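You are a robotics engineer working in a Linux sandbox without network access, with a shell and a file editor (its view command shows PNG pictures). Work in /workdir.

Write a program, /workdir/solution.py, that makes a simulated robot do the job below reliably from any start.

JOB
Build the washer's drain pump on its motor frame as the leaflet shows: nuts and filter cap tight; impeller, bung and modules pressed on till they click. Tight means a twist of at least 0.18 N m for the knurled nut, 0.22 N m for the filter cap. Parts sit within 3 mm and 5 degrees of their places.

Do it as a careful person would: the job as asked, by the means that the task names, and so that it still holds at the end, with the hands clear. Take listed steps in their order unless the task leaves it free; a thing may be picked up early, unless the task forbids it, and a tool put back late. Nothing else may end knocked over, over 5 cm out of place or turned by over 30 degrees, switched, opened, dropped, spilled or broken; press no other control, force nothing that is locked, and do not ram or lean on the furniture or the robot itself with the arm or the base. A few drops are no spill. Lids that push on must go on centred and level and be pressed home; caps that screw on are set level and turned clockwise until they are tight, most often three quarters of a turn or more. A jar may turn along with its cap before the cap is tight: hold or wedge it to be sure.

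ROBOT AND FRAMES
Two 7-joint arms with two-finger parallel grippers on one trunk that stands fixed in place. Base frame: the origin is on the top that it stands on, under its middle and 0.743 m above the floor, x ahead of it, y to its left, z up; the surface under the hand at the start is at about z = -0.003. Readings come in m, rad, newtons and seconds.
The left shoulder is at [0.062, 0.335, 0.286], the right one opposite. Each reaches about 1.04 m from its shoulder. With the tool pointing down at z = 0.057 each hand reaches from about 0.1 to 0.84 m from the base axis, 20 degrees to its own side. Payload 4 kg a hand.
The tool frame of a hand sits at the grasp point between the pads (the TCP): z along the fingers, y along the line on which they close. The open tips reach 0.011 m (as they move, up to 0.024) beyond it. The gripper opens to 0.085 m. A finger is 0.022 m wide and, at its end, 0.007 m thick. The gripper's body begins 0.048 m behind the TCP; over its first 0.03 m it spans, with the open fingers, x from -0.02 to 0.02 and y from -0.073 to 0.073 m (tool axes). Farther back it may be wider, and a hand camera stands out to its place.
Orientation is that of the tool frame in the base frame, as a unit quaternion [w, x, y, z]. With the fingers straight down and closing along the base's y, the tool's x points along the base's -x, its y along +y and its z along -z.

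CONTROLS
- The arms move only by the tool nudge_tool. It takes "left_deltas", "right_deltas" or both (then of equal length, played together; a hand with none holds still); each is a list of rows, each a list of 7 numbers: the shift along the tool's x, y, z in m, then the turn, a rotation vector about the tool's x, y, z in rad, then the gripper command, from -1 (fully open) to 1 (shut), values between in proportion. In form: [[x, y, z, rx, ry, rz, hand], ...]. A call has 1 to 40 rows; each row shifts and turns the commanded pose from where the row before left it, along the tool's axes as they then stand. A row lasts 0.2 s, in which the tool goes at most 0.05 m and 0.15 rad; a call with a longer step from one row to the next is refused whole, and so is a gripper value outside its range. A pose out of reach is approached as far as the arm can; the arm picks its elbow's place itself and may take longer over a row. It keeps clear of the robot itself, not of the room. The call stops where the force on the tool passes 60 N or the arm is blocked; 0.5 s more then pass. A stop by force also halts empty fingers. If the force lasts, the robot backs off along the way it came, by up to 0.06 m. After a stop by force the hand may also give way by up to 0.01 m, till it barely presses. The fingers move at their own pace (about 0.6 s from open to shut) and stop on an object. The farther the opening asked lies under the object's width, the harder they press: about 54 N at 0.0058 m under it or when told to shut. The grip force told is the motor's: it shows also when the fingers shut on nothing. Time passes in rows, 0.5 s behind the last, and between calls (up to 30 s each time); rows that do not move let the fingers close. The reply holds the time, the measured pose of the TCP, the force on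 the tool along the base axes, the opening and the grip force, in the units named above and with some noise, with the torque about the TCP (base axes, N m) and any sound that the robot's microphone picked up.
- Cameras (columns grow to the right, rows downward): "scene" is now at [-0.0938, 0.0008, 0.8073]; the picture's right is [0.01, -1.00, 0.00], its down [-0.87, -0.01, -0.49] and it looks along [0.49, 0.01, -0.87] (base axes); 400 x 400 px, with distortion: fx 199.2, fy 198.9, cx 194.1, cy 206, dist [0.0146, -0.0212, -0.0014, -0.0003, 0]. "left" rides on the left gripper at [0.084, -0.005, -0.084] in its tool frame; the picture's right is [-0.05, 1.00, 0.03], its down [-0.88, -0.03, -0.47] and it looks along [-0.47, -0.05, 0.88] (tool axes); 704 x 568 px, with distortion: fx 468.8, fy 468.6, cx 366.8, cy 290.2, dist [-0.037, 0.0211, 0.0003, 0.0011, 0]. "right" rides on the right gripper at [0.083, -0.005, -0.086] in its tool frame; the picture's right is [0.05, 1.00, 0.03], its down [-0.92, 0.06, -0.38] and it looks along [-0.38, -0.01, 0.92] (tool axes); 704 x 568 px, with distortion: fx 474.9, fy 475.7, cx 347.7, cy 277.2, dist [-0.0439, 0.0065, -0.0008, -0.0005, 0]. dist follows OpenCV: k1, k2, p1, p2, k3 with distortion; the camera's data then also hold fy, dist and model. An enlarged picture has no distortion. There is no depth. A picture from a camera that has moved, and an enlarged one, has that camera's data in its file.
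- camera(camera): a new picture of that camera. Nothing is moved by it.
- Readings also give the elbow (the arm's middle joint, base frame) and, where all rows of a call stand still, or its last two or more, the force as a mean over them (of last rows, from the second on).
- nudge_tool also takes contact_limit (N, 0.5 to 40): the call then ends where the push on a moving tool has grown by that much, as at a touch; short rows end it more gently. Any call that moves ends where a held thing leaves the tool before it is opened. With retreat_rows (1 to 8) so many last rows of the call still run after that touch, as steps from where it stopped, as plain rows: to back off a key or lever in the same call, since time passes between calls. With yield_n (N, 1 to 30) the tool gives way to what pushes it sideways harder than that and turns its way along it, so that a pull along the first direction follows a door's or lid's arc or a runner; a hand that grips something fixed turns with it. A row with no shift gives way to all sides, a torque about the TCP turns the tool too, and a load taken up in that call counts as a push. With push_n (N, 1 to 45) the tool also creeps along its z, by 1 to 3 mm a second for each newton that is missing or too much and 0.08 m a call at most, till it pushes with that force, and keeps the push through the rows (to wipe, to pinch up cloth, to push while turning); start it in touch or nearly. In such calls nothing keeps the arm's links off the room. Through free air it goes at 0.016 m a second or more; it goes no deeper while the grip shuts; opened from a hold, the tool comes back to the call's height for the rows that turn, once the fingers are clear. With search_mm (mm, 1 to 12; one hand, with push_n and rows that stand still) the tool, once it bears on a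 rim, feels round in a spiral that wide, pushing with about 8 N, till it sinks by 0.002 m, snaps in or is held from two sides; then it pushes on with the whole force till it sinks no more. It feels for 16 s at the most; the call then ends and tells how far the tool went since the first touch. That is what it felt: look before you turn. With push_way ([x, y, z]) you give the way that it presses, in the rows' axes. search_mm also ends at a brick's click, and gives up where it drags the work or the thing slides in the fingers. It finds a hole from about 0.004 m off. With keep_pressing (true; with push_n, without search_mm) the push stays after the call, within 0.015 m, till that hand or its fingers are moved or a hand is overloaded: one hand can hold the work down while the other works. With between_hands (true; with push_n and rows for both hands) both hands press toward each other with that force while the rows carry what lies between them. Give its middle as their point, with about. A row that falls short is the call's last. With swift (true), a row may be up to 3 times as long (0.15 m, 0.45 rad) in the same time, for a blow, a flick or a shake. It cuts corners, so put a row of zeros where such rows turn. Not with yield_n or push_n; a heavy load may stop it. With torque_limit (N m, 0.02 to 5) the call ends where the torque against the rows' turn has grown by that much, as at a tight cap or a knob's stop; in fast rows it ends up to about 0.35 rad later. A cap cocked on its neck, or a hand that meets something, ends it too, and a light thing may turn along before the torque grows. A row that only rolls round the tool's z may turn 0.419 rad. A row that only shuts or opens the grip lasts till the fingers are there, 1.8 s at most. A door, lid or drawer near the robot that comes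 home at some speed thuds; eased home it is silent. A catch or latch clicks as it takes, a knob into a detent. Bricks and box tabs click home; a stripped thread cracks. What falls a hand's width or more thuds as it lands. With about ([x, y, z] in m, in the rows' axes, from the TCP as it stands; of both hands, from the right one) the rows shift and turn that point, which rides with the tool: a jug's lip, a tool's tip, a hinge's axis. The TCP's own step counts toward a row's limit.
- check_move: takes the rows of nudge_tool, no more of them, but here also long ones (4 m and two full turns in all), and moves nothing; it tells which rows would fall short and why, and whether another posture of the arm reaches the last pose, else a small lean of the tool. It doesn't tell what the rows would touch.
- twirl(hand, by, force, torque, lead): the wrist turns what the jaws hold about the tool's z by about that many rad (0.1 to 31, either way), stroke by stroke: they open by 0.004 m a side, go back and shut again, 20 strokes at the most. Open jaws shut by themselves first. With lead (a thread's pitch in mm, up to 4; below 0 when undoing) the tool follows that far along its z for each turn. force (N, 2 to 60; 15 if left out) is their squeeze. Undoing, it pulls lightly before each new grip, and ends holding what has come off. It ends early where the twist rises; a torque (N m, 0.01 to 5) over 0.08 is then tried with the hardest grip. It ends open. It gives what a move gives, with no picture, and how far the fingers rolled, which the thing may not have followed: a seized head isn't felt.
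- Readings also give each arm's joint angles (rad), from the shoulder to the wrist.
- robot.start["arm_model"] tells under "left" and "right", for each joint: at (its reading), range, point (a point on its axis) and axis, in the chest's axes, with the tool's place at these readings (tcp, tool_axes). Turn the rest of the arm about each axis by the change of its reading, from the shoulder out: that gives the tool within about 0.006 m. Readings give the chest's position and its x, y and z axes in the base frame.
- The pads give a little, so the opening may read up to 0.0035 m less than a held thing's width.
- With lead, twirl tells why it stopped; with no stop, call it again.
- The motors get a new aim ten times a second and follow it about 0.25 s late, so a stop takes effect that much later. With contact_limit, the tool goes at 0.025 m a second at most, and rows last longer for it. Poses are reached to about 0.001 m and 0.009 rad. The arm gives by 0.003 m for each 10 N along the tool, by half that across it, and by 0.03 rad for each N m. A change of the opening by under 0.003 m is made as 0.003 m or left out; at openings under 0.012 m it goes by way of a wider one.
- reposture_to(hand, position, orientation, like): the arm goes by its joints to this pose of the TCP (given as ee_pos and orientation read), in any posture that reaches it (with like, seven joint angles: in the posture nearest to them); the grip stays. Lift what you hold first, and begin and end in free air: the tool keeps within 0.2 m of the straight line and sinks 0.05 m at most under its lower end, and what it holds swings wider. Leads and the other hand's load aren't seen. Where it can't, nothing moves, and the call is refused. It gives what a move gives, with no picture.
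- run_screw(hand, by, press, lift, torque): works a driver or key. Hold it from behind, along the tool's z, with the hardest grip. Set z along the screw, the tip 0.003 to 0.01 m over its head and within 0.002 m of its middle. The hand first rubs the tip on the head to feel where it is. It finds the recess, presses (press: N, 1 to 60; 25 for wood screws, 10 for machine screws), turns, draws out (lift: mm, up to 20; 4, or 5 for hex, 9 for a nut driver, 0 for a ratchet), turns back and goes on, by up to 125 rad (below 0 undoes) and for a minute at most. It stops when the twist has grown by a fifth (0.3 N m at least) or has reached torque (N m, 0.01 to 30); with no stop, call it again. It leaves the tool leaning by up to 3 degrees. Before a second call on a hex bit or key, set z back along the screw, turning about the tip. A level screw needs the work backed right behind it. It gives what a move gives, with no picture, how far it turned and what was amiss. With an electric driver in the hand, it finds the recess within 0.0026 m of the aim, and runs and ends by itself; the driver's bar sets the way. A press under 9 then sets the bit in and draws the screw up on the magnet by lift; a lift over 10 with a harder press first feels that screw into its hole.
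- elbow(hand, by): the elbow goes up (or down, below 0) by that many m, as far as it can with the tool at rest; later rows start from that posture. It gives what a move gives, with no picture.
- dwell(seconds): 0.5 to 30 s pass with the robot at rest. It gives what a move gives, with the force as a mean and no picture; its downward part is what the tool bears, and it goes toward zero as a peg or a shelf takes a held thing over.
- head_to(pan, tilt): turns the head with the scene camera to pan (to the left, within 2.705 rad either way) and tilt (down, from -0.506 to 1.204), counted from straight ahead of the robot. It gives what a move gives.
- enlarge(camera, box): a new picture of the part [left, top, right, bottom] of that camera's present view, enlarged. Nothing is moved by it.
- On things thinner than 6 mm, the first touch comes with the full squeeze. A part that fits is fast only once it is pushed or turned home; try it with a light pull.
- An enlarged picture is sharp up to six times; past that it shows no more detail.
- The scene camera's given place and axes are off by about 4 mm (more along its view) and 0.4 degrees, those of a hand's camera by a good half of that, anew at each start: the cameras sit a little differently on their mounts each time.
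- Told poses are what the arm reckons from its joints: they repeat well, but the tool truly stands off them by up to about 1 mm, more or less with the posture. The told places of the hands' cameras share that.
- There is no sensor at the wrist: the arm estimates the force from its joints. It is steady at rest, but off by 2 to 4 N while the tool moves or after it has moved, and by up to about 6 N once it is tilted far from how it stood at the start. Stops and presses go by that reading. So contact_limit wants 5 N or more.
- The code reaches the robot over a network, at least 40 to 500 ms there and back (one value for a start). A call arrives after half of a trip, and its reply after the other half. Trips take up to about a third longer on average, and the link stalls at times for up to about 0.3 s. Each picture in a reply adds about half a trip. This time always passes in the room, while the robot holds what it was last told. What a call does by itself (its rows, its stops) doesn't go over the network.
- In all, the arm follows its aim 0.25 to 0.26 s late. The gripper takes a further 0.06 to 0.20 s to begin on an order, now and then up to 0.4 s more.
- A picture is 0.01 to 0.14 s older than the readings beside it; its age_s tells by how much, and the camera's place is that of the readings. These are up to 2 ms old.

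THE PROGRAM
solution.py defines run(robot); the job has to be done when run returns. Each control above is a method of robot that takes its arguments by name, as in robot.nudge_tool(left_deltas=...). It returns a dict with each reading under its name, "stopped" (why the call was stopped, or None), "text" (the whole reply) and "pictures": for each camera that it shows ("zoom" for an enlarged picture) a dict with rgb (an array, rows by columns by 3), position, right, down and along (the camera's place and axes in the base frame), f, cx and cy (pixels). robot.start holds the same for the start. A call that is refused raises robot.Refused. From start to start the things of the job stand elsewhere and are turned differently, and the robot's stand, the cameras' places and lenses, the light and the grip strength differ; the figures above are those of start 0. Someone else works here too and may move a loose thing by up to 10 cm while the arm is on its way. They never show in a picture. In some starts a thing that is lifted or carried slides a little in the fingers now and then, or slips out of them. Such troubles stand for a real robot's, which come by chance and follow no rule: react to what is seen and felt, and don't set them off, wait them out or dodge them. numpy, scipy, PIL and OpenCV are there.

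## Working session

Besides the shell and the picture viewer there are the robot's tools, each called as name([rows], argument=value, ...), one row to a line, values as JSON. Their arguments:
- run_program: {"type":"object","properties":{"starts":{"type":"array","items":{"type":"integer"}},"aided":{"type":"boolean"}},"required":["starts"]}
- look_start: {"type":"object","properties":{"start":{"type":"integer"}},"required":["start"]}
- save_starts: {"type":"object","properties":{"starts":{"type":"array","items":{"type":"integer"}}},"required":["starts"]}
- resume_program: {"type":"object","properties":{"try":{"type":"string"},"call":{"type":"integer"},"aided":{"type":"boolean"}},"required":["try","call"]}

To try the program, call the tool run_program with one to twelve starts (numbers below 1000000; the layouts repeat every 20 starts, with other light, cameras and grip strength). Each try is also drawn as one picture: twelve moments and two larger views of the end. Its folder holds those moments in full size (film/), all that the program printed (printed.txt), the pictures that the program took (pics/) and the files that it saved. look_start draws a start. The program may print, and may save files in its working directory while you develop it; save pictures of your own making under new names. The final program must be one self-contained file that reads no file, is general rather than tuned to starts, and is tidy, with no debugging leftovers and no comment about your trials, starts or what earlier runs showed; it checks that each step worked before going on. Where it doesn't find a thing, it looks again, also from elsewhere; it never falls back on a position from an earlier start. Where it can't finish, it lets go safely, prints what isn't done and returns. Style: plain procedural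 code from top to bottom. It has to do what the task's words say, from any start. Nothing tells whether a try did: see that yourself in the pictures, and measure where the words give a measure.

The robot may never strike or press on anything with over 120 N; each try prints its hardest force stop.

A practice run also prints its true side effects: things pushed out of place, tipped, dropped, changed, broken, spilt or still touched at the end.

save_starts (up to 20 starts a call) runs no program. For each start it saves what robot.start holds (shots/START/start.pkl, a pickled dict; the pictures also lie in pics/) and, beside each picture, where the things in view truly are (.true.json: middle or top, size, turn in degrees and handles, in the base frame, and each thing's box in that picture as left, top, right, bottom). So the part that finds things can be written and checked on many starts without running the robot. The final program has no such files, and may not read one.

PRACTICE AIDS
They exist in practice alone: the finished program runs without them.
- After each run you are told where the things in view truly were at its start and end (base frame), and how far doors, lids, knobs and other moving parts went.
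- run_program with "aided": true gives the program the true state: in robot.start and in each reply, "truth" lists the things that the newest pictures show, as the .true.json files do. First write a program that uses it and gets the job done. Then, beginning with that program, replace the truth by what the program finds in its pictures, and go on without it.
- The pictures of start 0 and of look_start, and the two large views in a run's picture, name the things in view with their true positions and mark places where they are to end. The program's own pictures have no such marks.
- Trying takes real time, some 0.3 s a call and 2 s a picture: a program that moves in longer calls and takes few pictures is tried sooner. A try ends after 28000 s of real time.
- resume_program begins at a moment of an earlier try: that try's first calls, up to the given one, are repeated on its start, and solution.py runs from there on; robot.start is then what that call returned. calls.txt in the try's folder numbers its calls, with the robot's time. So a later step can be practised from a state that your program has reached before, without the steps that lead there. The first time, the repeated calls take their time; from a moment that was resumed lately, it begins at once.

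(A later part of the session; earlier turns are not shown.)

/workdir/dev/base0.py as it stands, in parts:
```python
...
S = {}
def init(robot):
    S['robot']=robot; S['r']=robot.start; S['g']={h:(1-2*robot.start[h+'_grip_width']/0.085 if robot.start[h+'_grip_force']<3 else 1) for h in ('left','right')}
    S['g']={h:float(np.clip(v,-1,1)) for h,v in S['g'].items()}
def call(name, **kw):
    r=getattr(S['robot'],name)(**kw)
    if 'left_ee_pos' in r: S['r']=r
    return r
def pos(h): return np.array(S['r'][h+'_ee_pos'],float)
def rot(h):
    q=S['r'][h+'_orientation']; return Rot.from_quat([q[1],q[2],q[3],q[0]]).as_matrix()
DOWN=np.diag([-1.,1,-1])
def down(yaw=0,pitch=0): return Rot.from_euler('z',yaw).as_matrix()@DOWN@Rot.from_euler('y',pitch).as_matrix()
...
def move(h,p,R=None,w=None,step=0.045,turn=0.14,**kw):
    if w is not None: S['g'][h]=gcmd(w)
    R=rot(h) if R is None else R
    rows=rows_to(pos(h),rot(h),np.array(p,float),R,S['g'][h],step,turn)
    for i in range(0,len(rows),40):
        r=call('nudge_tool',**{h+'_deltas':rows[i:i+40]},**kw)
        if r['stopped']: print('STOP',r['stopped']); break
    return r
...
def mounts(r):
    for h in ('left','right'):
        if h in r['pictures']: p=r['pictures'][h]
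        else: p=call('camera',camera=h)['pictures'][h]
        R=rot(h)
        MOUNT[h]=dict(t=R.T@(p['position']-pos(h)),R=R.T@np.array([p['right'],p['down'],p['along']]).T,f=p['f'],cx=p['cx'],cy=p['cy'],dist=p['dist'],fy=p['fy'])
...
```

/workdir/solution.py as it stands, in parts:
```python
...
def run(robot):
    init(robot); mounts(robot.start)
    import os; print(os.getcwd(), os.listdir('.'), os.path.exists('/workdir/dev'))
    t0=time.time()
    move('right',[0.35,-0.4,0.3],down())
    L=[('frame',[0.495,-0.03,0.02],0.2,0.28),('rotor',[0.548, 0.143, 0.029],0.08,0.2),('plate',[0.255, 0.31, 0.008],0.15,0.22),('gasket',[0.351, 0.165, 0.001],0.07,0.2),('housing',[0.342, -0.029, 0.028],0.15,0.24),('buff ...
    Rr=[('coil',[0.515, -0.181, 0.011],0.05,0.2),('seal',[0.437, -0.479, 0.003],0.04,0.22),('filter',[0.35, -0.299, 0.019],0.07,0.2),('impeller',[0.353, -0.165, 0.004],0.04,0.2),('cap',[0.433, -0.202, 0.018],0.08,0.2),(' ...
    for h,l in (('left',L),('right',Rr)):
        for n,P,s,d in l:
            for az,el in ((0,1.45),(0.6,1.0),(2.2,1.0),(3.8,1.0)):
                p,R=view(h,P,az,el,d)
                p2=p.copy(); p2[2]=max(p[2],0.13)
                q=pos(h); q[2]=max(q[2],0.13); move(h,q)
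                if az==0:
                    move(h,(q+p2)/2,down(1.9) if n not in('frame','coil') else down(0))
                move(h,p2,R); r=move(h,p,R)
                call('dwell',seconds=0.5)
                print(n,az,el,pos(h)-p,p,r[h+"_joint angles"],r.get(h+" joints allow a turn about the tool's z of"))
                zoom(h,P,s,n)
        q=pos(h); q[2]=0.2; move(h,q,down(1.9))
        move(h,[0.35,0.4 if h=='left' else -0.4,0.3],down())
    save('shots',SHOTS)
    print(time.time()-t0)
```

View /workdir/tmp/a.png

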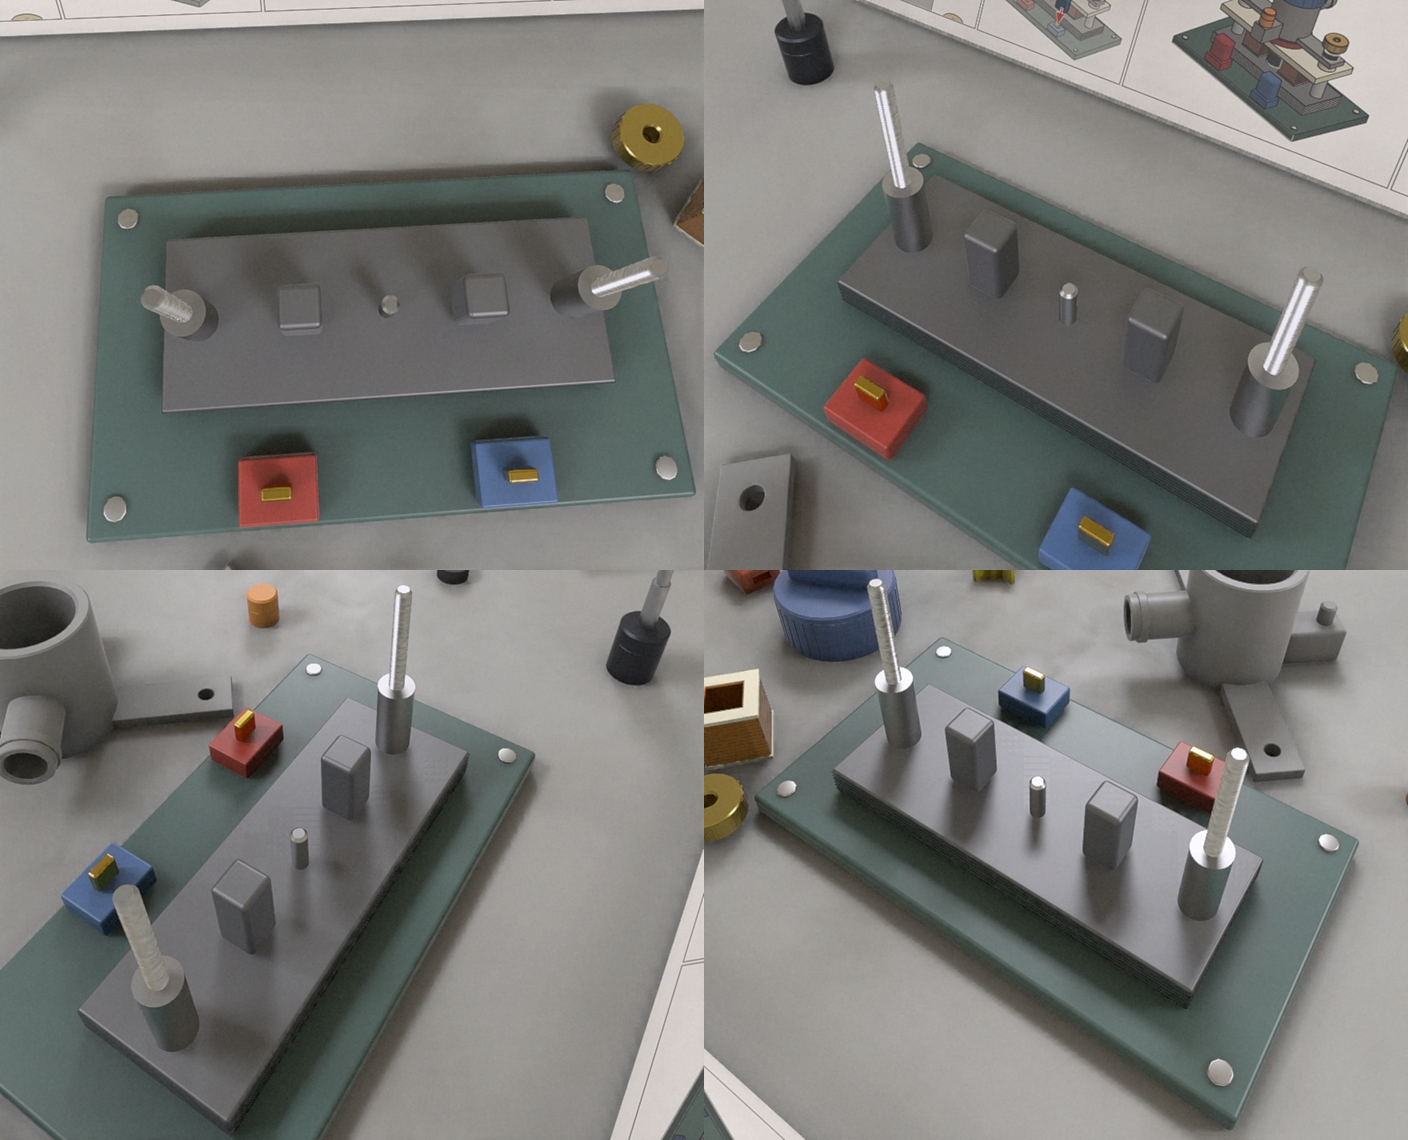

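View /workdir/tmp/b.png

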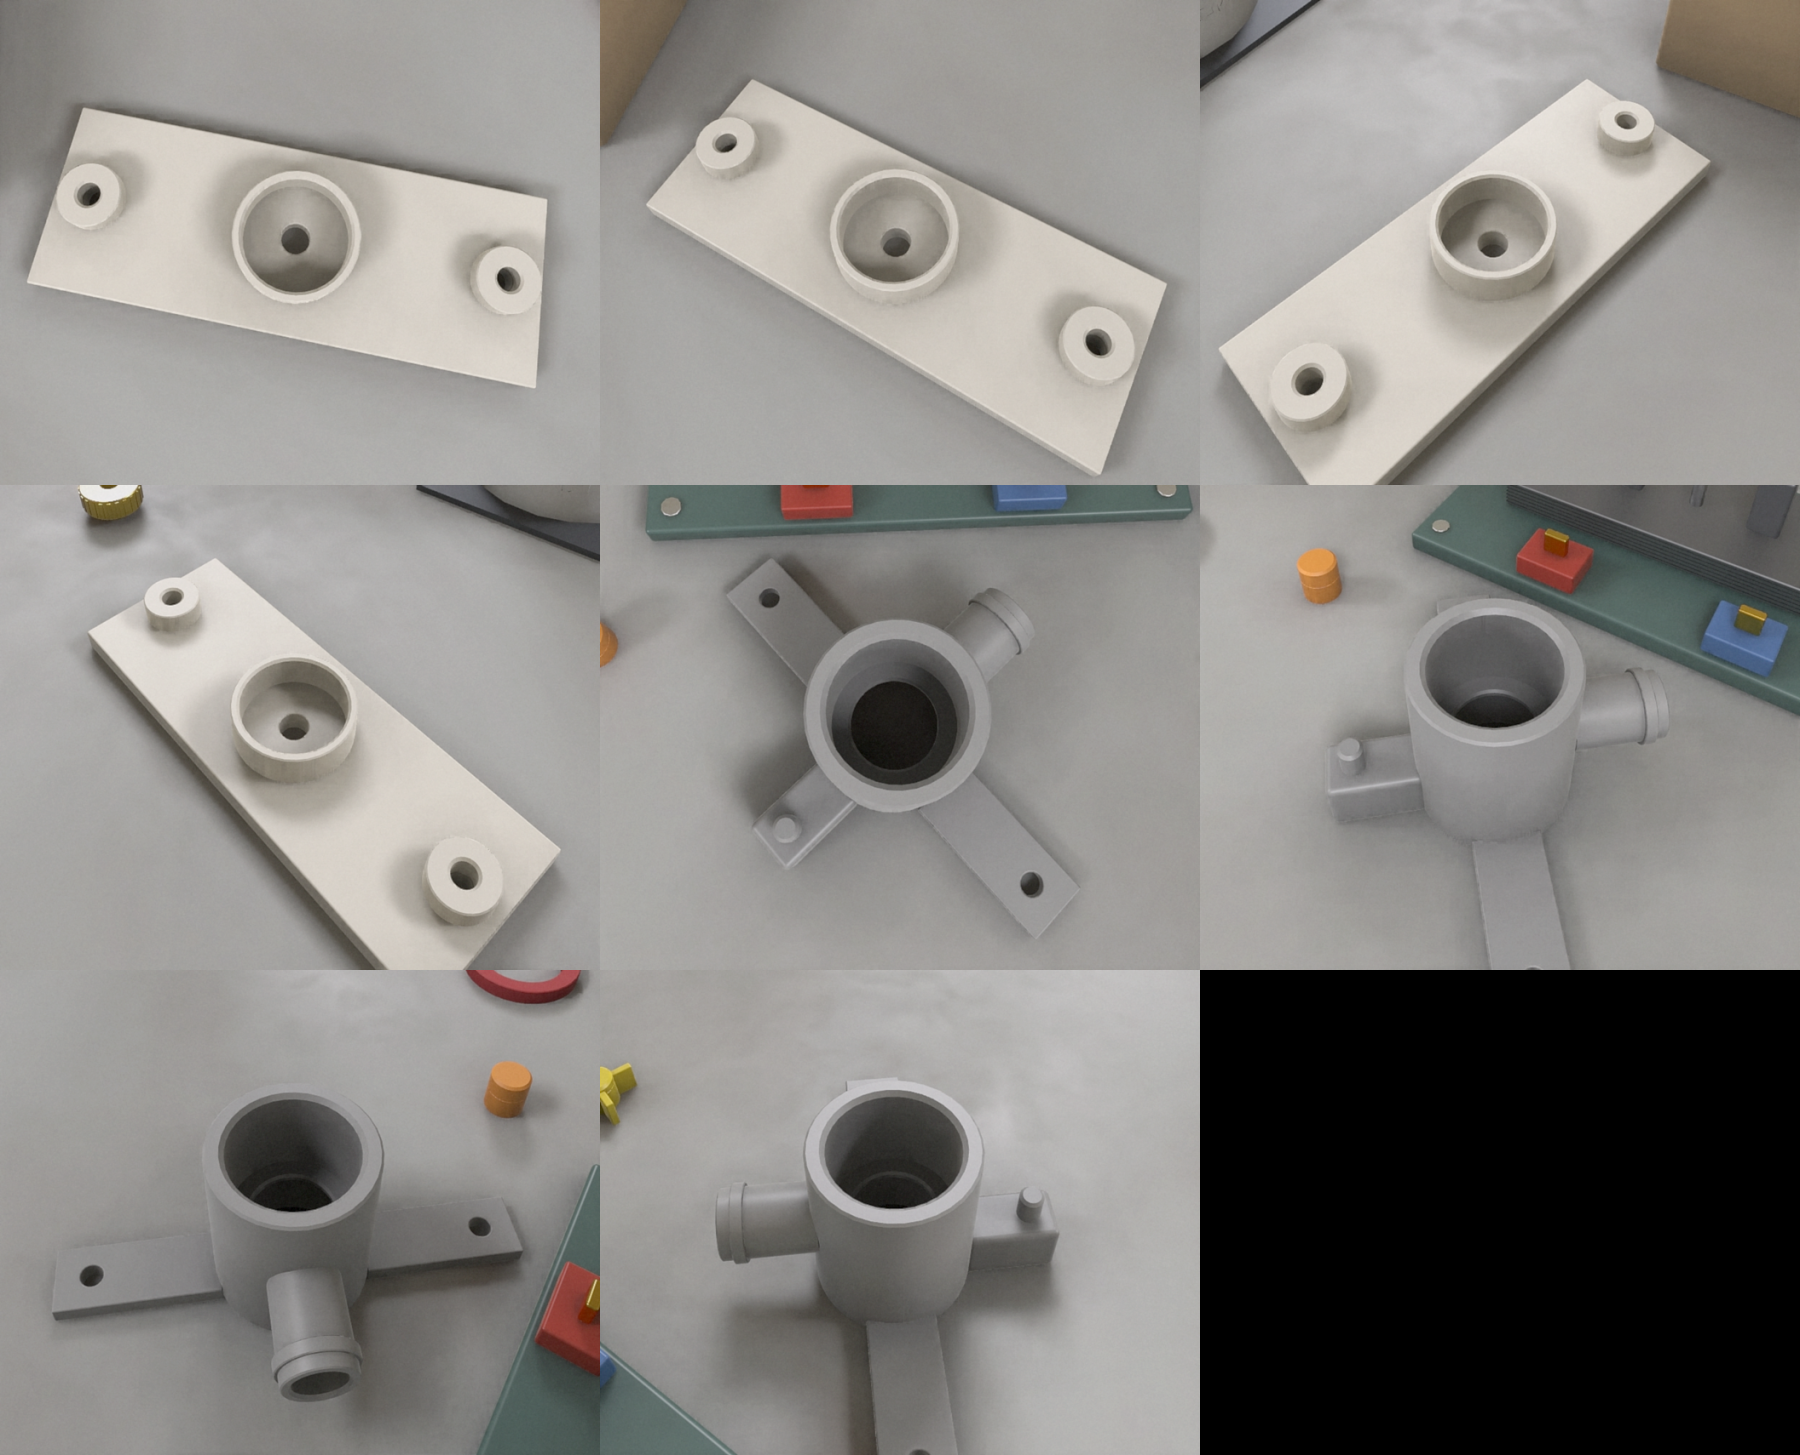

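View /workdir/tmp/c.png

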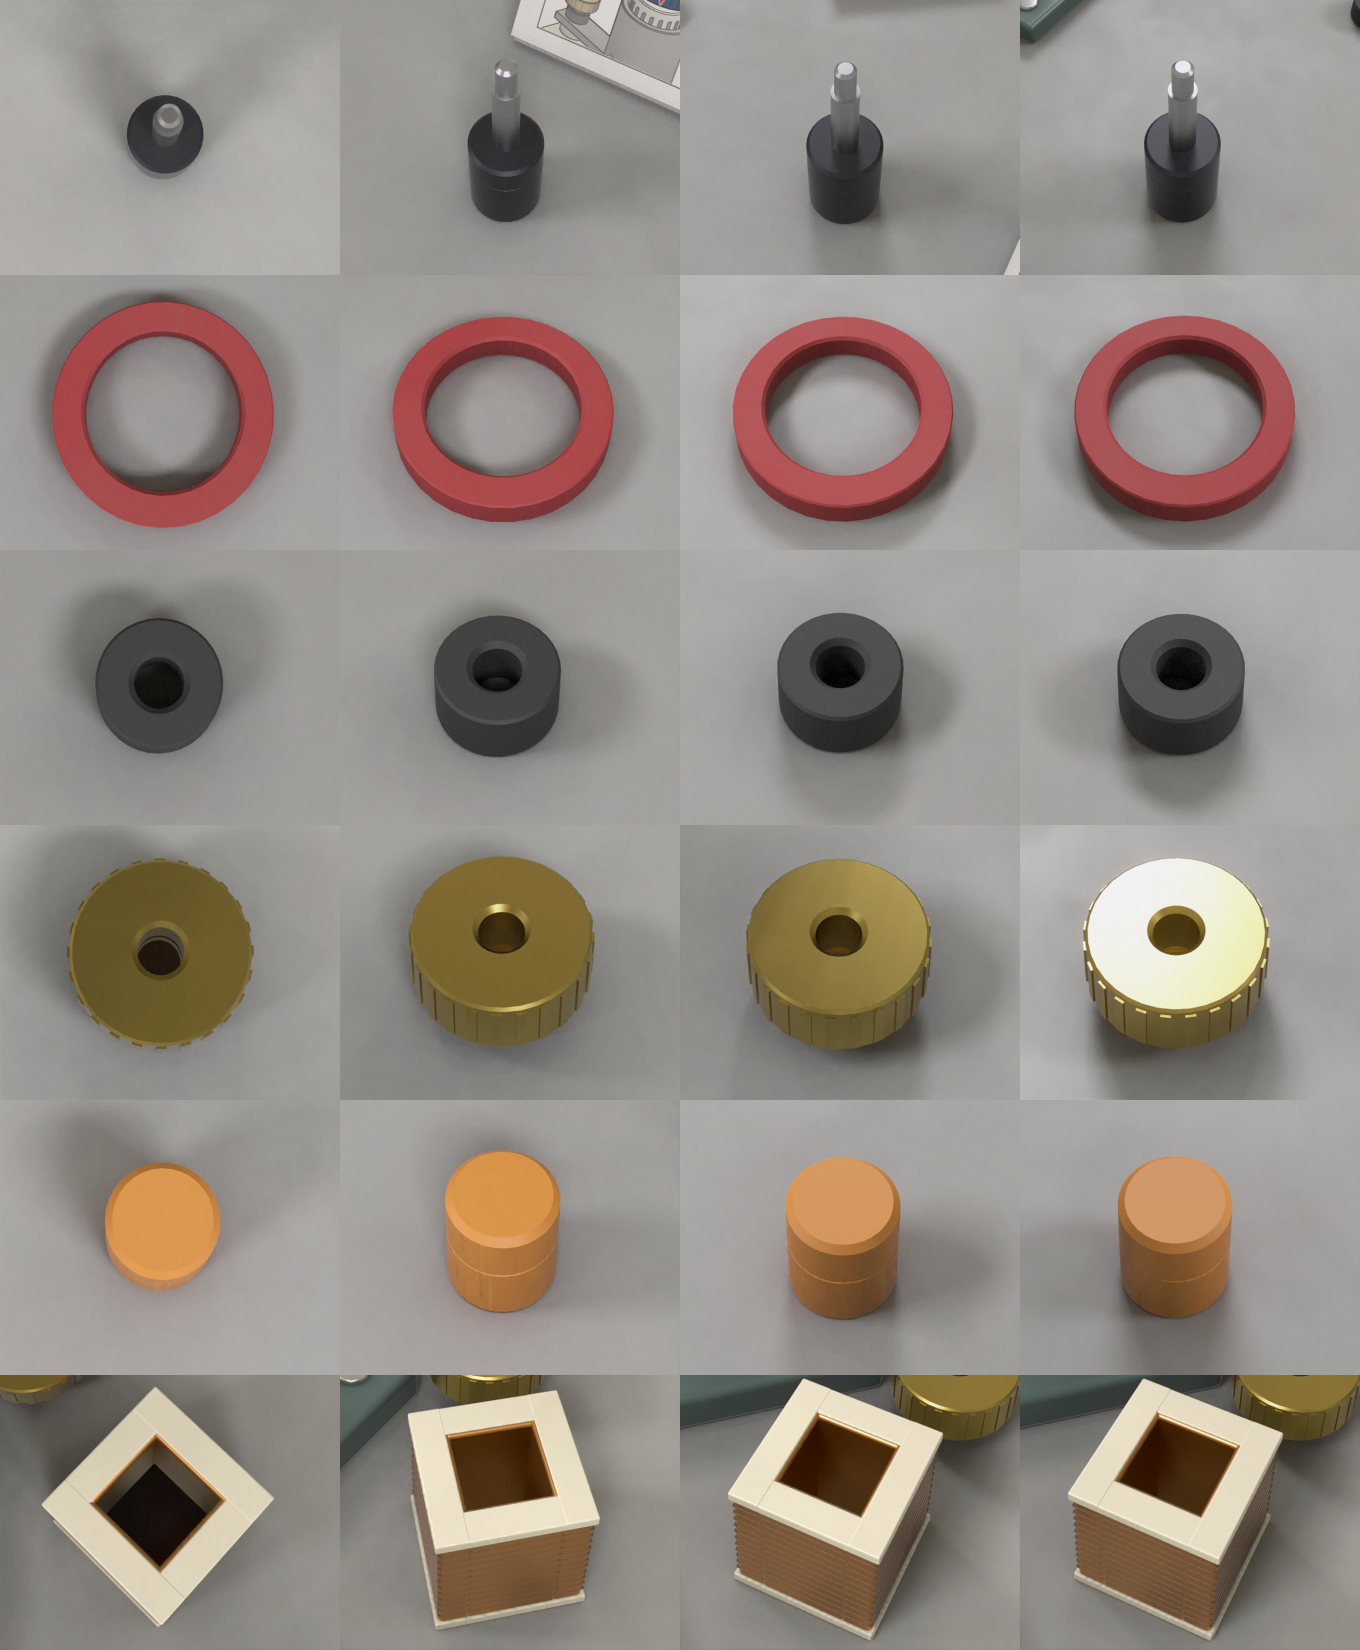

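View /workdir/tmp/d.png

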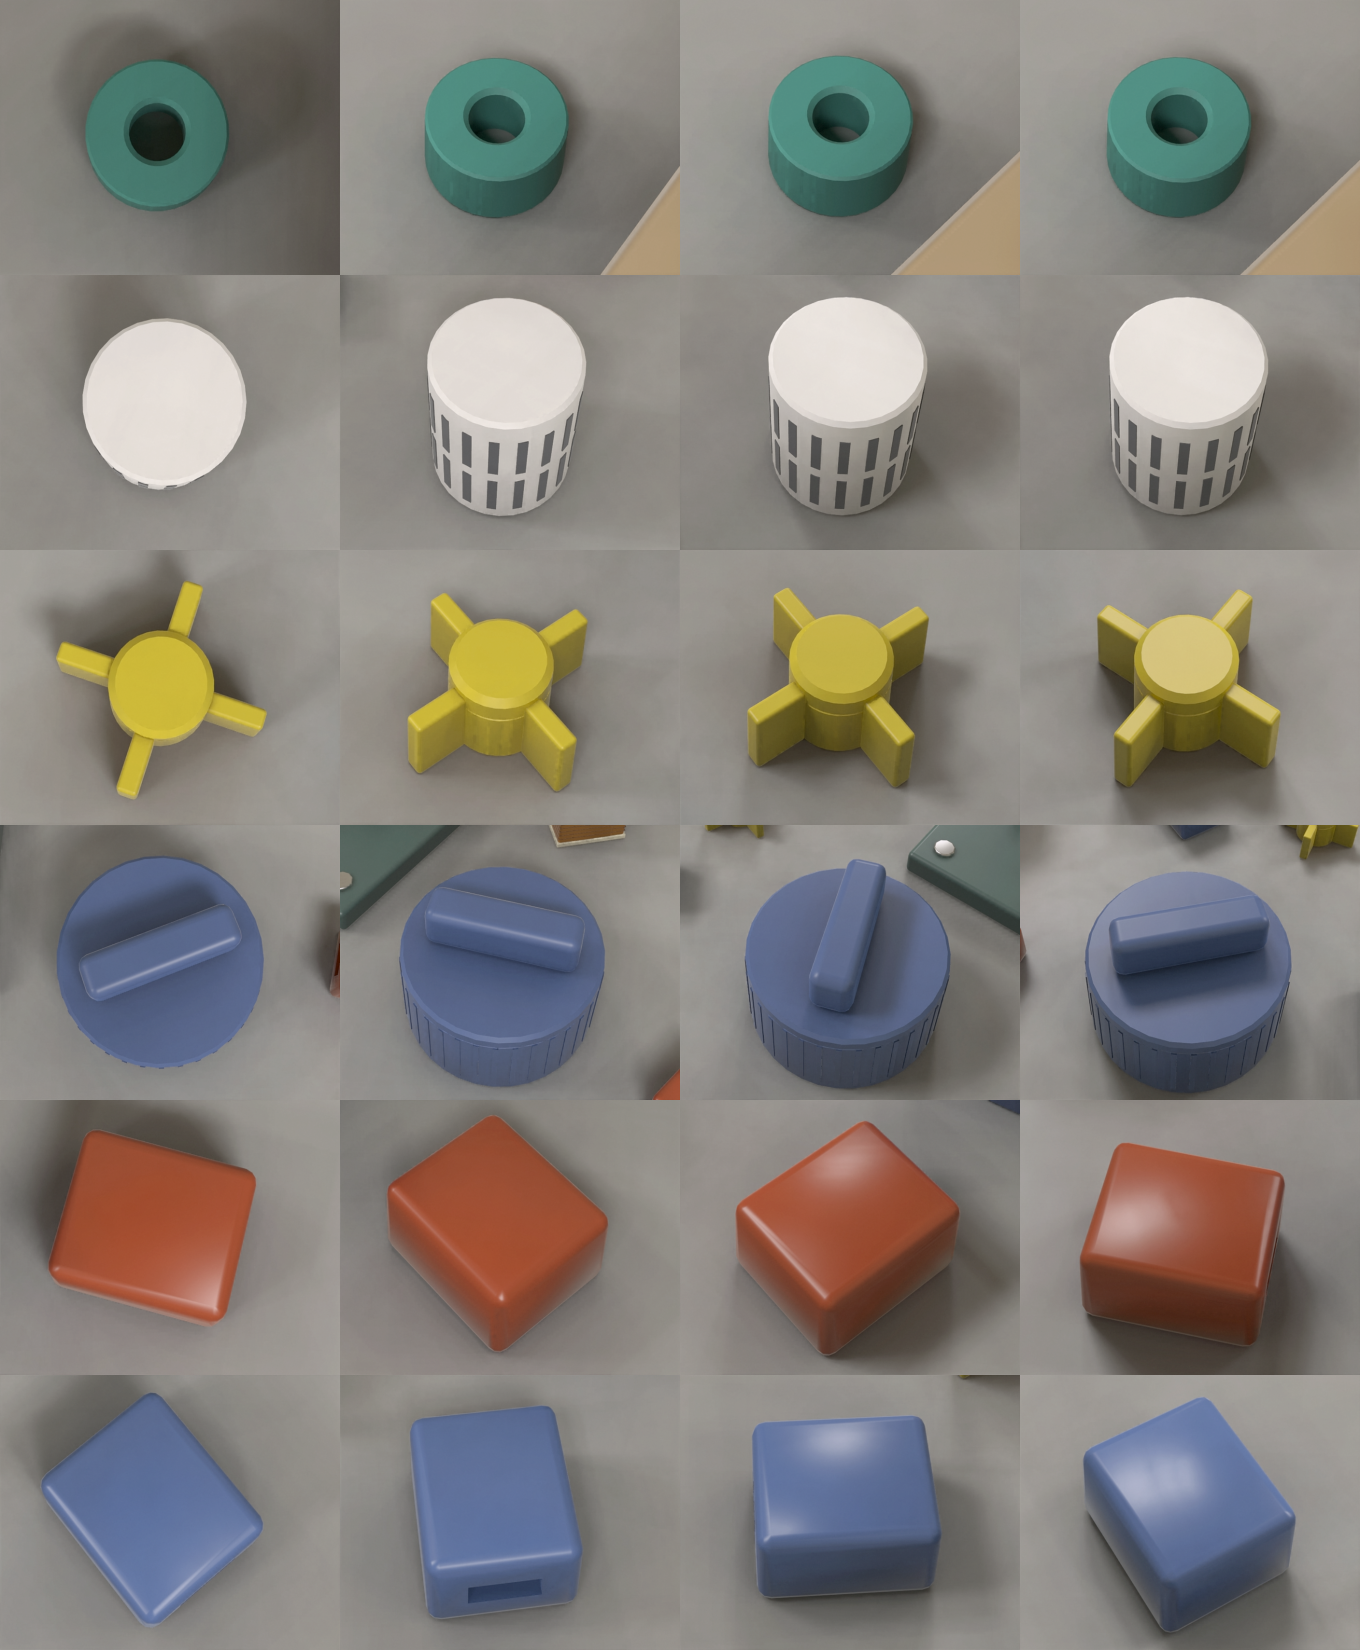

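```bash
cd /workdir; cat >> dev/base0.py <<'EOF'
def rotv(v): return cv2.Rodrigues(np.asarray(v,float))[0]
def fk(h,q):
    m=S['robot'].start['arm_model'][h] if 'arm' not in S else S['arm'][h]
    R=np.eye(3); t=np.array([0,0,0.2861]); P=[];A=[]
    for i in range(7):
        p=R@m['point'][i]+t; a=R@m['axis'][i]; a=a/np.linalg.norm(a); P.append(p);A.append(a)
        D=rotv(a*(q[i]-m['at'][i])); R=D@R; t=D@(t-p)+p
    return R@m['tcp']+t,R@np.array(m['tool_axes']).T,np.array(P),np.array(A)
def ik(h,p,R,q):
    q=np.array(q,float)
    for it in range(60):
        p0,R0,P,A=fk(h,q)
        e=np.r_[p-p0,0.3*Rot.from_matrix(R@R0.T).as_rotvec()]
        J=np.vstack([np.cross(A,p0-P).T,0.3*A.T]); J[:,2]=0
        d=J.T@np.linalg.solve(J@J.T+1e-5*np.eye(6),e); q+=d*min(1,0.5/(abs(d).max()+1e-9))
        if abs(e).max()<1e-5: break
    return (q+np.pi)%(2*np.pi)-np.pi
def canon(h,p,R):
    w=np.array(p)-0.31*R[:,2]-[0.06,0.33 if h=='left' else -0.33,0]
    return ik(h,np.array(p),R,[np.arctan2(w[1],w[0])*(-1 if h=='left' else 1),0.5,0,1.6,0,1.0,0])
def quat(R): q=Rot.from_matrix(R).as_quat(); return [float(q[3]),*map(float,q[:3])]
def repo(h,p,R):
    q=canon(h,p,R)
    r=call('reposture_to',hand=h,position=[float(x) for x in p],orientation=quat(R),like=[float(x) for x in q])
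    return r,q
EOF
cat > dev/e3.py <<'EOF'
def extra(r): return [l for l in r['text'].split('\n') if not l.startswith(('left_','right_','chest','head','left j','right j'))]
def run(robot):
    init(robot); h='left'
    def show(tag,r,p=None):
        print(tag,(pos(h)-(p if p is not None else 0))*1000,r[h+'_orientation'],r[h+'_wrist_force'],r[h+'_grip_width'],extra(r),'rt %.1f'%(time.time()-t0))
    t0=time.time()
    move('right',[0.35,-0.4,0.3],down())
    p=np.array([0.3,0.1,0.15])
    for yaw in (0,3.14,-1.5,1.5):
        r,q=repo(h,p,down(yaw)); show('repo',r,p); print(q,r[h+'_joint angles'],fk(h,r[h+'_joint angles'])[0]-pos(h))
    r=call('dwell',seconds=1); show('dwell',r,p)
    for i in range(2):
        r=call('nudge_tool',left_deltas=[[0,0,0,0,0,0,-1]]); show('zero',r,p)
    for d in (0.0002,0.0002,0.0002,0.0002,-0.0002,-0.0002,-0.0002,-0.0002,0.04,-0.04,0.04,-0.04,0,0):
        r=call('nudge_tool',left_deltas=[[d,0,0,0,0,0,-1]]); show('x%g'%d,r,p)
    for g in (-0.5,0,0.5,0.8,1):
        r=call('nudge_tool',left_deltas=[[0,0,0,0,0,0,g]]); show('g%g'%g,r,p)
    S['g'][h]=1
    p=np.array([0.28,0.1,0.04]); r=move(h,p,down(1.5)); show('low',r,p)
    for lim,st in ((6,0.005),(6,0.001)):
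        r=move(h,p-[0,0,0.03],down(1.5),step=st,contact_limit=lim); show('touch',r)
        r=call('dwell',seconds=0.5); show('dwell',r)
        r=call('nudge_tool',left_deltas=[[0,0,0,0,0,0,1]]*2); show('zero',r)
        for i in range(3):
            r=call('nudge_tool',left_deltas=[[0,0,0.001,0,0,0,1]]+[[0,0,0,0,0,0,1]]*2); show('1mm',r)
        r=move(h,p,down(1.5)); show('up',r,p)
    r=call('nudge_tool',left_deltas=[[0,0,0,0,0,0,1]]*15,push_n=15); show('push',r)
    r=call('dwell',seconds=0.5); show('dwell',r)
    r=move(h,p,down(1.5)); show('up',r,p)
    print(call('check_move',left_deltas=[[0,0,-0.1,0,0,0,1],[0,0.8,0,0,0,0,1]]))
    for box in ([0,0,704,568],[-50,-50,754,618],[100,100,400,200],[100.5,100.5,130,130]):
        try:
            r=call('enlarge',camera=h,box=box); z=r['pictures']['zoom']; print(box,r['text'],z['rgb'].shape,z['f'],z['cx'],z['cy'],'rt %.1f'%(time.time()-t0))
        except robot.Refused as e: print(e)
    r=call('camera',camera=h); print('rt %.1f'%(time.time()-t0))
    r=call('head_to',pan=0.1,tilt=1.1); print(r['pictures'].keys(),'rt %.1f'%(time.time()-t0))
EOF
cat dev/base0.py dev/e3.py > solution.py
```

```text
(no output)
```

run_program(starts=[20])

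```text
start 20: the program crashed; ended at 83 s after 52 calls; force stops 0; side effects: none; picture: runs/006_start20/film.png
truly, at the start (base frame, m): magnet rotor middle [0.548, 0.143, 0.029], turned -99.0 degrees; copper coil middle [0.515, -0.181, 0.011], turned 139.0 degrees; copper coil middle [0.634, -0.453, 0.011], turned 159.0 degrees; bearing plate middle [0.255, 0.31, 0.008], turned -103.0 degrees; shaft seal middle [0.437, -0.479, 0.003], turned -131.0 degrees; housing gasket middle [0.351, 0.165, 0.001]; pump housing middle [0.342, -0.029, 0.028], turned -139.0 degrees; rubber buffer middle [0.442, 0.163, 0.002], turned 29.0 degrees; rubber buffer middle [0.296, -0.331, 0.002], turned -78.0 degrees; lint filter middle [0.35, -0.299, 0.019], turned 68.0 degrees; impeller middle [0.353, -0.165, 0.004], turned 74.0 degrees; knurled nut middle [0.548, -0.154, 0.005], turned 23.0 degrees; filter cap middle [0.433, -0.202, 0.018], turned -67.0 degrees; drain bung middle [0.376, 0.076, 0.006], turned 44.0 degrees; cut-out module middle [0.434, -0.27, 0.005], turned -12.0 degrees; capacitor module middle [0.352, -0.216, 0.005], turned 132.0 degrees
truly, at the end (base frame, m): magnet rotor middle [0.548, 0.143, 0.029], turned -99.0 degrees; copper coil middle [0.515, -0.181, 0.011], turned 139.0 degrees; copper coil middle [0.634, -0.453, 0.011], turned 159.0 degrees; shaft seal middle [0.437, -0.479, 0.003], turned -131.0 degrees; housing gasket middle [0.351, 0.165, 0.001]; pump housing middle [0.342, -0.029, 0.028], turned -139.0 degrees; rubber buffer middle [0.296, -0.331, 0.002], turned -78.0 degrees; lint filter middle [0.35, -0.299, 0.019], turned 68.0 degrees; impeller middle [0.353, -0.165, 0.004], turned 74.0 degrees; knurled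 nut middle [0.204, 0.179, 0.005], turned -17.0 degrees; knurled nut middle [0.548, -0.154, 0.005], turned 23.0 degrees; filter cap middle [0.433, -0.202, 0.018], turned -67.0 degrees; drain bung middle [0.376, 0.076, 0.006], turned 44.0 degrees; cut-out module middle [0.434, -0.27, 0.005], turned -12.0 degrees; capacitor module middle [0.352, -0.216, 0.005], turned 132.0 degrees; ribbed rest middle [0.484, 0.285, 0.004], turned -50.0 degrees
-0.2, -0.2, 0.1] 0.0 ['time_s: 63.8'] rt 45.2
STOP stopped in row 19 (left hand): the force on the tool changed by as much as was asked; the commanded pose now lies on the row's line, as far along as the tool got
touch [279.3 100.5  21.1] [-0.001, -0.683, 0.73, 0.002] [-0.3, 0.8, 1.1] 0.0 ['time_s: 68.3', "stopped in row 19 (left hand): the force on the tool changed by as much as was asked; the commanded pose now lies on the row's line, as far along as the tool got"] rt 48.6
dwell [279.4 100.4  21.1] [0.0, -0.683, 0.73, 0.001] [-0.4, 0.9, 1.2] 0.0 ['time_s: 69.5'] rt 49.6
zero [279.4 100.4  21.1] [0.0, -0.683, 0.73, 0.001] [-0.4, 0.9, 1.3] 0.0 ['time_s: 70.6'] rt 50.5
1mm [279.4 100.4  21.1] [0.0, -0.683, 0.73, 0.001] [-0.7, 1.1, 3.8] 0.0 ['time_s: 71.9'] rt 51.6
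1mm [279.4 100.4  21.1] [0.0, -0.683, 0.73, 0.001] [-1.0, 1.5, 6.5] 0.0 ['time_s: 73.3'] rt 52.7
1mm [279.4 100.4  21.1] [0.0, -0.683, 0.73, 0.001] [-1.3, 1.8, 9.2] 0.0 ['time_s: 74.6'] rt 53.7
up [ 0.1 -0.3 -3.1] [0.0, -0.683, 0.731, 0.0] [-0.2, -0.6, 0.4] 0.0 ['time_s: 75.5'] rt 54.6
push [279.6 100.1  20.9] [0.0, -0.68, 0.733, 0.001] [-2.0, 1.8, 13.8] 0.0 ['time_s: 79.2'] rt 57.8
dwell [279.6 100.1  20.9] [0.0, -0.68, 0.733, 0.001] [-1.9, 1.8, 13.8] 0.0 ['time_s: 80.3'] rt 58.7
up [-0.1  0.2 -4.8] [-0.003, -0.683, 0.73, -0.004] [-0.5, -1.3, 0.0] 0.0 ['time_s: 81.2'] rt 59.6
{'stopped': None, 'text': 'every row is in reach', 'every row is in reach': '', 'pictures': {}}
[0, 0, 704, 568] 0.96 times; it has an f, cx and cy of its own (570, 704, 3) 452.6 342.0 276.1 rt 60.7
-50 is not a number from 0 to 704
[100, 100, 400, 200] 2.31 times; it has an f, cx and cy of its own (570, 704, 3) 1089.4 568.4 578.1 rt 61.6
[100.5, 100.5, 130, 130] 14.90 times; it has an f, cx and cy of its own (570, 704, 3) 7017.2 3775.9 2705.2 rt 62.3
rt 63.1
Traceback (most recent call last):
  File "solution.py", line 124, in run
    r=call('head_to',pan=0.1,tilt=1.1); print(r['pictures'].keys(),'rt %.1f'%(time.time()-t0))
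  File "solution.py", line 9, in call
    r=getattr(S['robot'],name)(**kw)
Refused: no such method
```

```bash
cd /workdir; cat $(ls -d runs/* | tail -1)/printed.txt | cut -c1-260 | head -48
```

```text
repo [-0.2 -0.3 -0.1] [0.0, -0.001, 1.0, 0.001] [0.9, -0.5, 1.4] 0.0852 ['time_s: 5.4'] rt 4.2
[ 0.7599  0.2856  0.      2.1076 -0.0001  0.7485  2.3817] [0.766, 0.284, 0.007, 2.107, -0.002, 0.75, 2.381] [0.0004 0.0002 0.0007]
repo [ 0.1 -0.2 -0.4] [0.0, 1.0, -0.001, 0.0] [-0.6, 0.7, 0.1] 0.0852 ['time_s: 15.3'] rt 11.0
[ 0.7599  0.2854  0.      2.108  -0.0001  0.7484 -0.7583] [0.784, 0.284, 0.031, 2.108, -0.014, 0.749, -0.744] [0.0003 0.     0.0008]
repo [ 0.1 -0.6  0. ] [0.002, 0.683, 0.731, -0.001] [-0.6, 0.9, 1.3] 0.0852 ['time_s: 20.9'] rt 14.7
[ 0.7601  0.2855  0.      2.1078 -0.0001  0.7484 -2.4017] [0.799, 0.283, 0.049, 2.11, -0.021, 0.745, -2.375] [0.0007 0.0001 0.0003]
repo [-0.1 -0.6 -0.4] [0.0, -0.682, 0.731, -0.001] [-0.5, -0.7, 0.0] 0.0852 ['time_s: 31.2'] rt 21.4
[ 0.7597  0.2855  0.      2.1078 -0.0001  0.7484  0.8819] [0.716, 0.286, -0.056, 2.108, 0.023, 0.745, 0.853] [-0.0001 -0.0001  0.0005]
dwell [-0.1 -0.7 -0.4] [0.0, -0.682, 0.731, -0.001] [-0.5, -0.7, 0.0] 0.0852 ['time_s: 32.9'] rt 22.7
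zero [-0.1 -0.7 -0.4] [0.0, -0.682, 0.731, -0.001] [-0.5, -0.7, 0.0] 0.0852 ['time_s: 33.8'] rt 23.3
zero [-0.1 -0.7 -0.4] [0.0, -0.682, 0.731, -0.001] [-0.5, -0.7, 0.0] 0.0852 ['time_s: 34.6'] rt 23.9
x0.0002 [-0.1 -0.7 -0.4] [0.0, -0.682, 0.731, -0.001] [-0.5, -0.7, 0.0] 0.0852 ['time_s: 35.5'] rt 24.5
x0.0002 [-0.1 -0.7 -0.4] [0.0, -0.682, 0.731, -0.001] [-0.5, -0.7, 0.0] 0.0852 ['time_s: 36.5'] rt 25.1
x0.0002 [-0.1 -0.7 -0.4] [0.0, -0.682, 0.731, -0.001] [-0.5, -0.7, 0.0] 0.0852 ['time_s: 37.4'] rt 25.9
x0.0002 [-0.1 -0.7 -0.4] [0.0, -0.682, 0.731, -0.001] [-0.5, -0.7, 0.0] 0.0852 ['time_s: 38.3'] rt 26.5
x-0.0002 [-0.1 -0.7 -0.4] [0.0, -0.682, 0.731, -0.001] [-0.5, -0.7, 0.0] 0.0852 ['time_s: 39.2'] rt 27.1
x-0.0002 [-0.1 -0.7 -0.4] [0.0, -0.682, 0.731, -0.001] [-0.5, -0.7, 0.0] 0.0852 ['time_s: 40.1'] rt 27.7
x-0.0002 [-0.1 -0.7 -0.4] [0.0, -0.682, 0.731, -0.001] [-0.5, -0.7, 0.0] 0.0852 ['time_s: 41.0'] rt 28.3
x-0.0002 [-0.1 -0.7 -0.4] [0.0, -0.682, 0.731, -0.001] [-0.5, -0.7, 0.0] 0.0852 ['time_s: 42.1'] rt 29.0
x0.04 [ -3.6 -40.   -0.1] [0.001, -0.683, 0.731, 0.0] [-0.7, 1.3, 0.0] 0.0852 ['time_s: 43.0'] rt 29.7
x-0.04 [-0.4  0.5 -0.4] [-0.001, -0.682, 0.731, -0.002] [-0.8, -0.2, 0.1] 0.0852 ['time_s: 43.9'] rt 30.3
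x0.04 [ -2.6 -40.5   0.1] [0.001, -0.682, 0.731, 0.0] [-0.7, 0.7, -0.3] 0.0852 ['time_s: 44.8'] rt 30.9
x-0.04 [-0.2  0.6 -0.4] [-0.001, -0.682, 0.731, -0.002] [-1.0, -0.9, 0.6] 0.0852 ['time_s: 45.7'] rt 31.5
x0 [ 0.1 -0.2 -0.3] [0.0, -0.682, 0.731, -0.001] [-0.6, -0.6, 0.7] 0.0852 ['time_s: 46.6'] rt 32.1
x0 [ 0.1 -0.2 -0.3] [0.0, -0.682, 0.731, -0.001] [-0.6, -0.6, 0.7] 0.0852 ['time_s: 47.5'] rt 32.7
g-0.5 [ 0.2 -0.2 -0.3] [0.0, -0.682, 0.731, -0.001] [-0.6, -0.6, 0.6] 0.0643 ['time_s: 48.9'] rt 33.6
g0 [ 0.1 -0.2 -0.4] [0.0, -0.682, 0.731, -0.001] [-0.6, -0.6, 0.7] 0.0424 ['time_s: 50.0'] rt 34.3
g0.5 [ 0.1 -0.2 -0.4] [0.0, -0.682, 0.731, -0.001] [-0.6, -0.6, 0.7] 0.0211 ['time_s: 51.1'] rt 35.0
g0.8 [ 0.1 -0.2 -0.4] [0.0, -0.682, 0.731, -0.001] [-0.7, -0.6, 0.7] 0.0089 ['time_s: 52.3'] rt 35.7
g1 [-0.1  0.1 -0.2] [0.0, -0.682, 0.731, -0.001] [-0.8, 0.0, -0.2] 0.0 ['time_s: 53.4'] rt 36.5
low [-0.6  0.4  0.2] [0.001, -0.683, 0.731, 0.0] [-0.2, -0.3, 1.4] 0.0 ['time_s: 54.7'] rt 37.7
STOP stopped in row 6 (left hand): the force on the tool changed by as much as was asked; the commanded pose now lies on the row's line, as far along as the tool got
touch [279.4 100.1  20.9] [0.001, -0.682, 0.731, -0.001] [-0.8, 0.6, 3.0] 0.0 ['time_s: 56.6', "stopped in row 6 (left hand): the force on the tool changed by as much as was asked; the commanded pose now lies on the row's line, as far along as the tool got"] r
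dwell [280.7  99.7  21.1] [-0.001, -0.68, 0.733, 0.002] [-0.5, 0.3, 0.9] 0.0 ['time_s: 57.9'] rt 40.3
zero [280.7  99.5  21.3] [0.0, -0.68, 0.733, 0.001] [-0.4, 0.3, 0.9] 0.0 ['time_s: 59.0'] rt 41.2
1mm [280.8  99.3  21.1] [0.0, -0.68, 0.733, 0.001] [0.1, 0.0, 3.8] 0.0 ['time_s: 60.3'] rt 42.3
1mm [280.8  99.3  21.1] [0.001, -0.68, 0.733, 0.001] [1.0, 0.3, 6.6] 0.0 ['time_s: 61.6'] rt 43.4
1mm [280.7  99.3  21.1] [0.001, -0.68, 0.733, 0.001] [0.8, 0.6, 9.2] 0.0 ['time_s: 62.9'] rt 44.4
up [-1.   0.6 -3.2] [0.0, -0.68, 0.733, 0.001] [-0.2, -0.2, 0.1] 0.0 ['time_s: 63.8'] rt 45.2
STOP stopped in row 19 (left hand): the force on the tool changed by as much as was asked; the commanded pose now lies on the row's line, as far along as the tool got
touch [279.3 100.5  21.1] [-0.001, -0.683, 0.73, 0.002] [-0.3, 0.8, 1.1] 0.0 ['time_s: 68.3', "stopped in row 19 (left hand): the force on the tool changed by as much as was asked; the commanded pose now lies on the row's line, as far along as the tool got"] r
dwell [279.4 100.4  21.1] [0.0, -0.683, 0.73, 0.001] [-0.4, 0.9, 1.2] 0.0 ['time_s: 69.5'] rt 49.6
zero [279.4 100.4  21.1] [0.0, -0.683, 0.73, 0.001] [-0.4, 0.9, 1.3] 0.0 ['time_s: 70.6'] rt 50.5
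1mm [279.4 100.4  21.1] [0.0, -0.683, 0.73, 0.001] [-0.7, 1.1, 3.8] 0.0 ['time_s: 71.9'] rt 51.6
1mm [279.4 100.4  21.1] [0.0, -0.683, 0.73, 0.001] [-1.0, 1.5, 6.5] 0.0 ['time_s: 73.3'] rt 52.7
1mm [279.4 100.4  21.1] [0.0, -0.683, 0.73, 0.001] [-1.3, 1.8, 9.2] 0.0 ['time_s: 74.6'] rt 53.7
up [ 0.1 -0.3 -3.1] [0.0, -0.683, 0.731, 0.0] [-0.2, -0.6, 0.4] 0.0 ['time_s: 75.5'] rt 54.6
push [279.6 100.1  20.9] [0.0, -0.68, 0.733, 0.001] [-2.0, 1.8, 13.8] 0.0 ['time_s: 79.2'] rt 57.8
```

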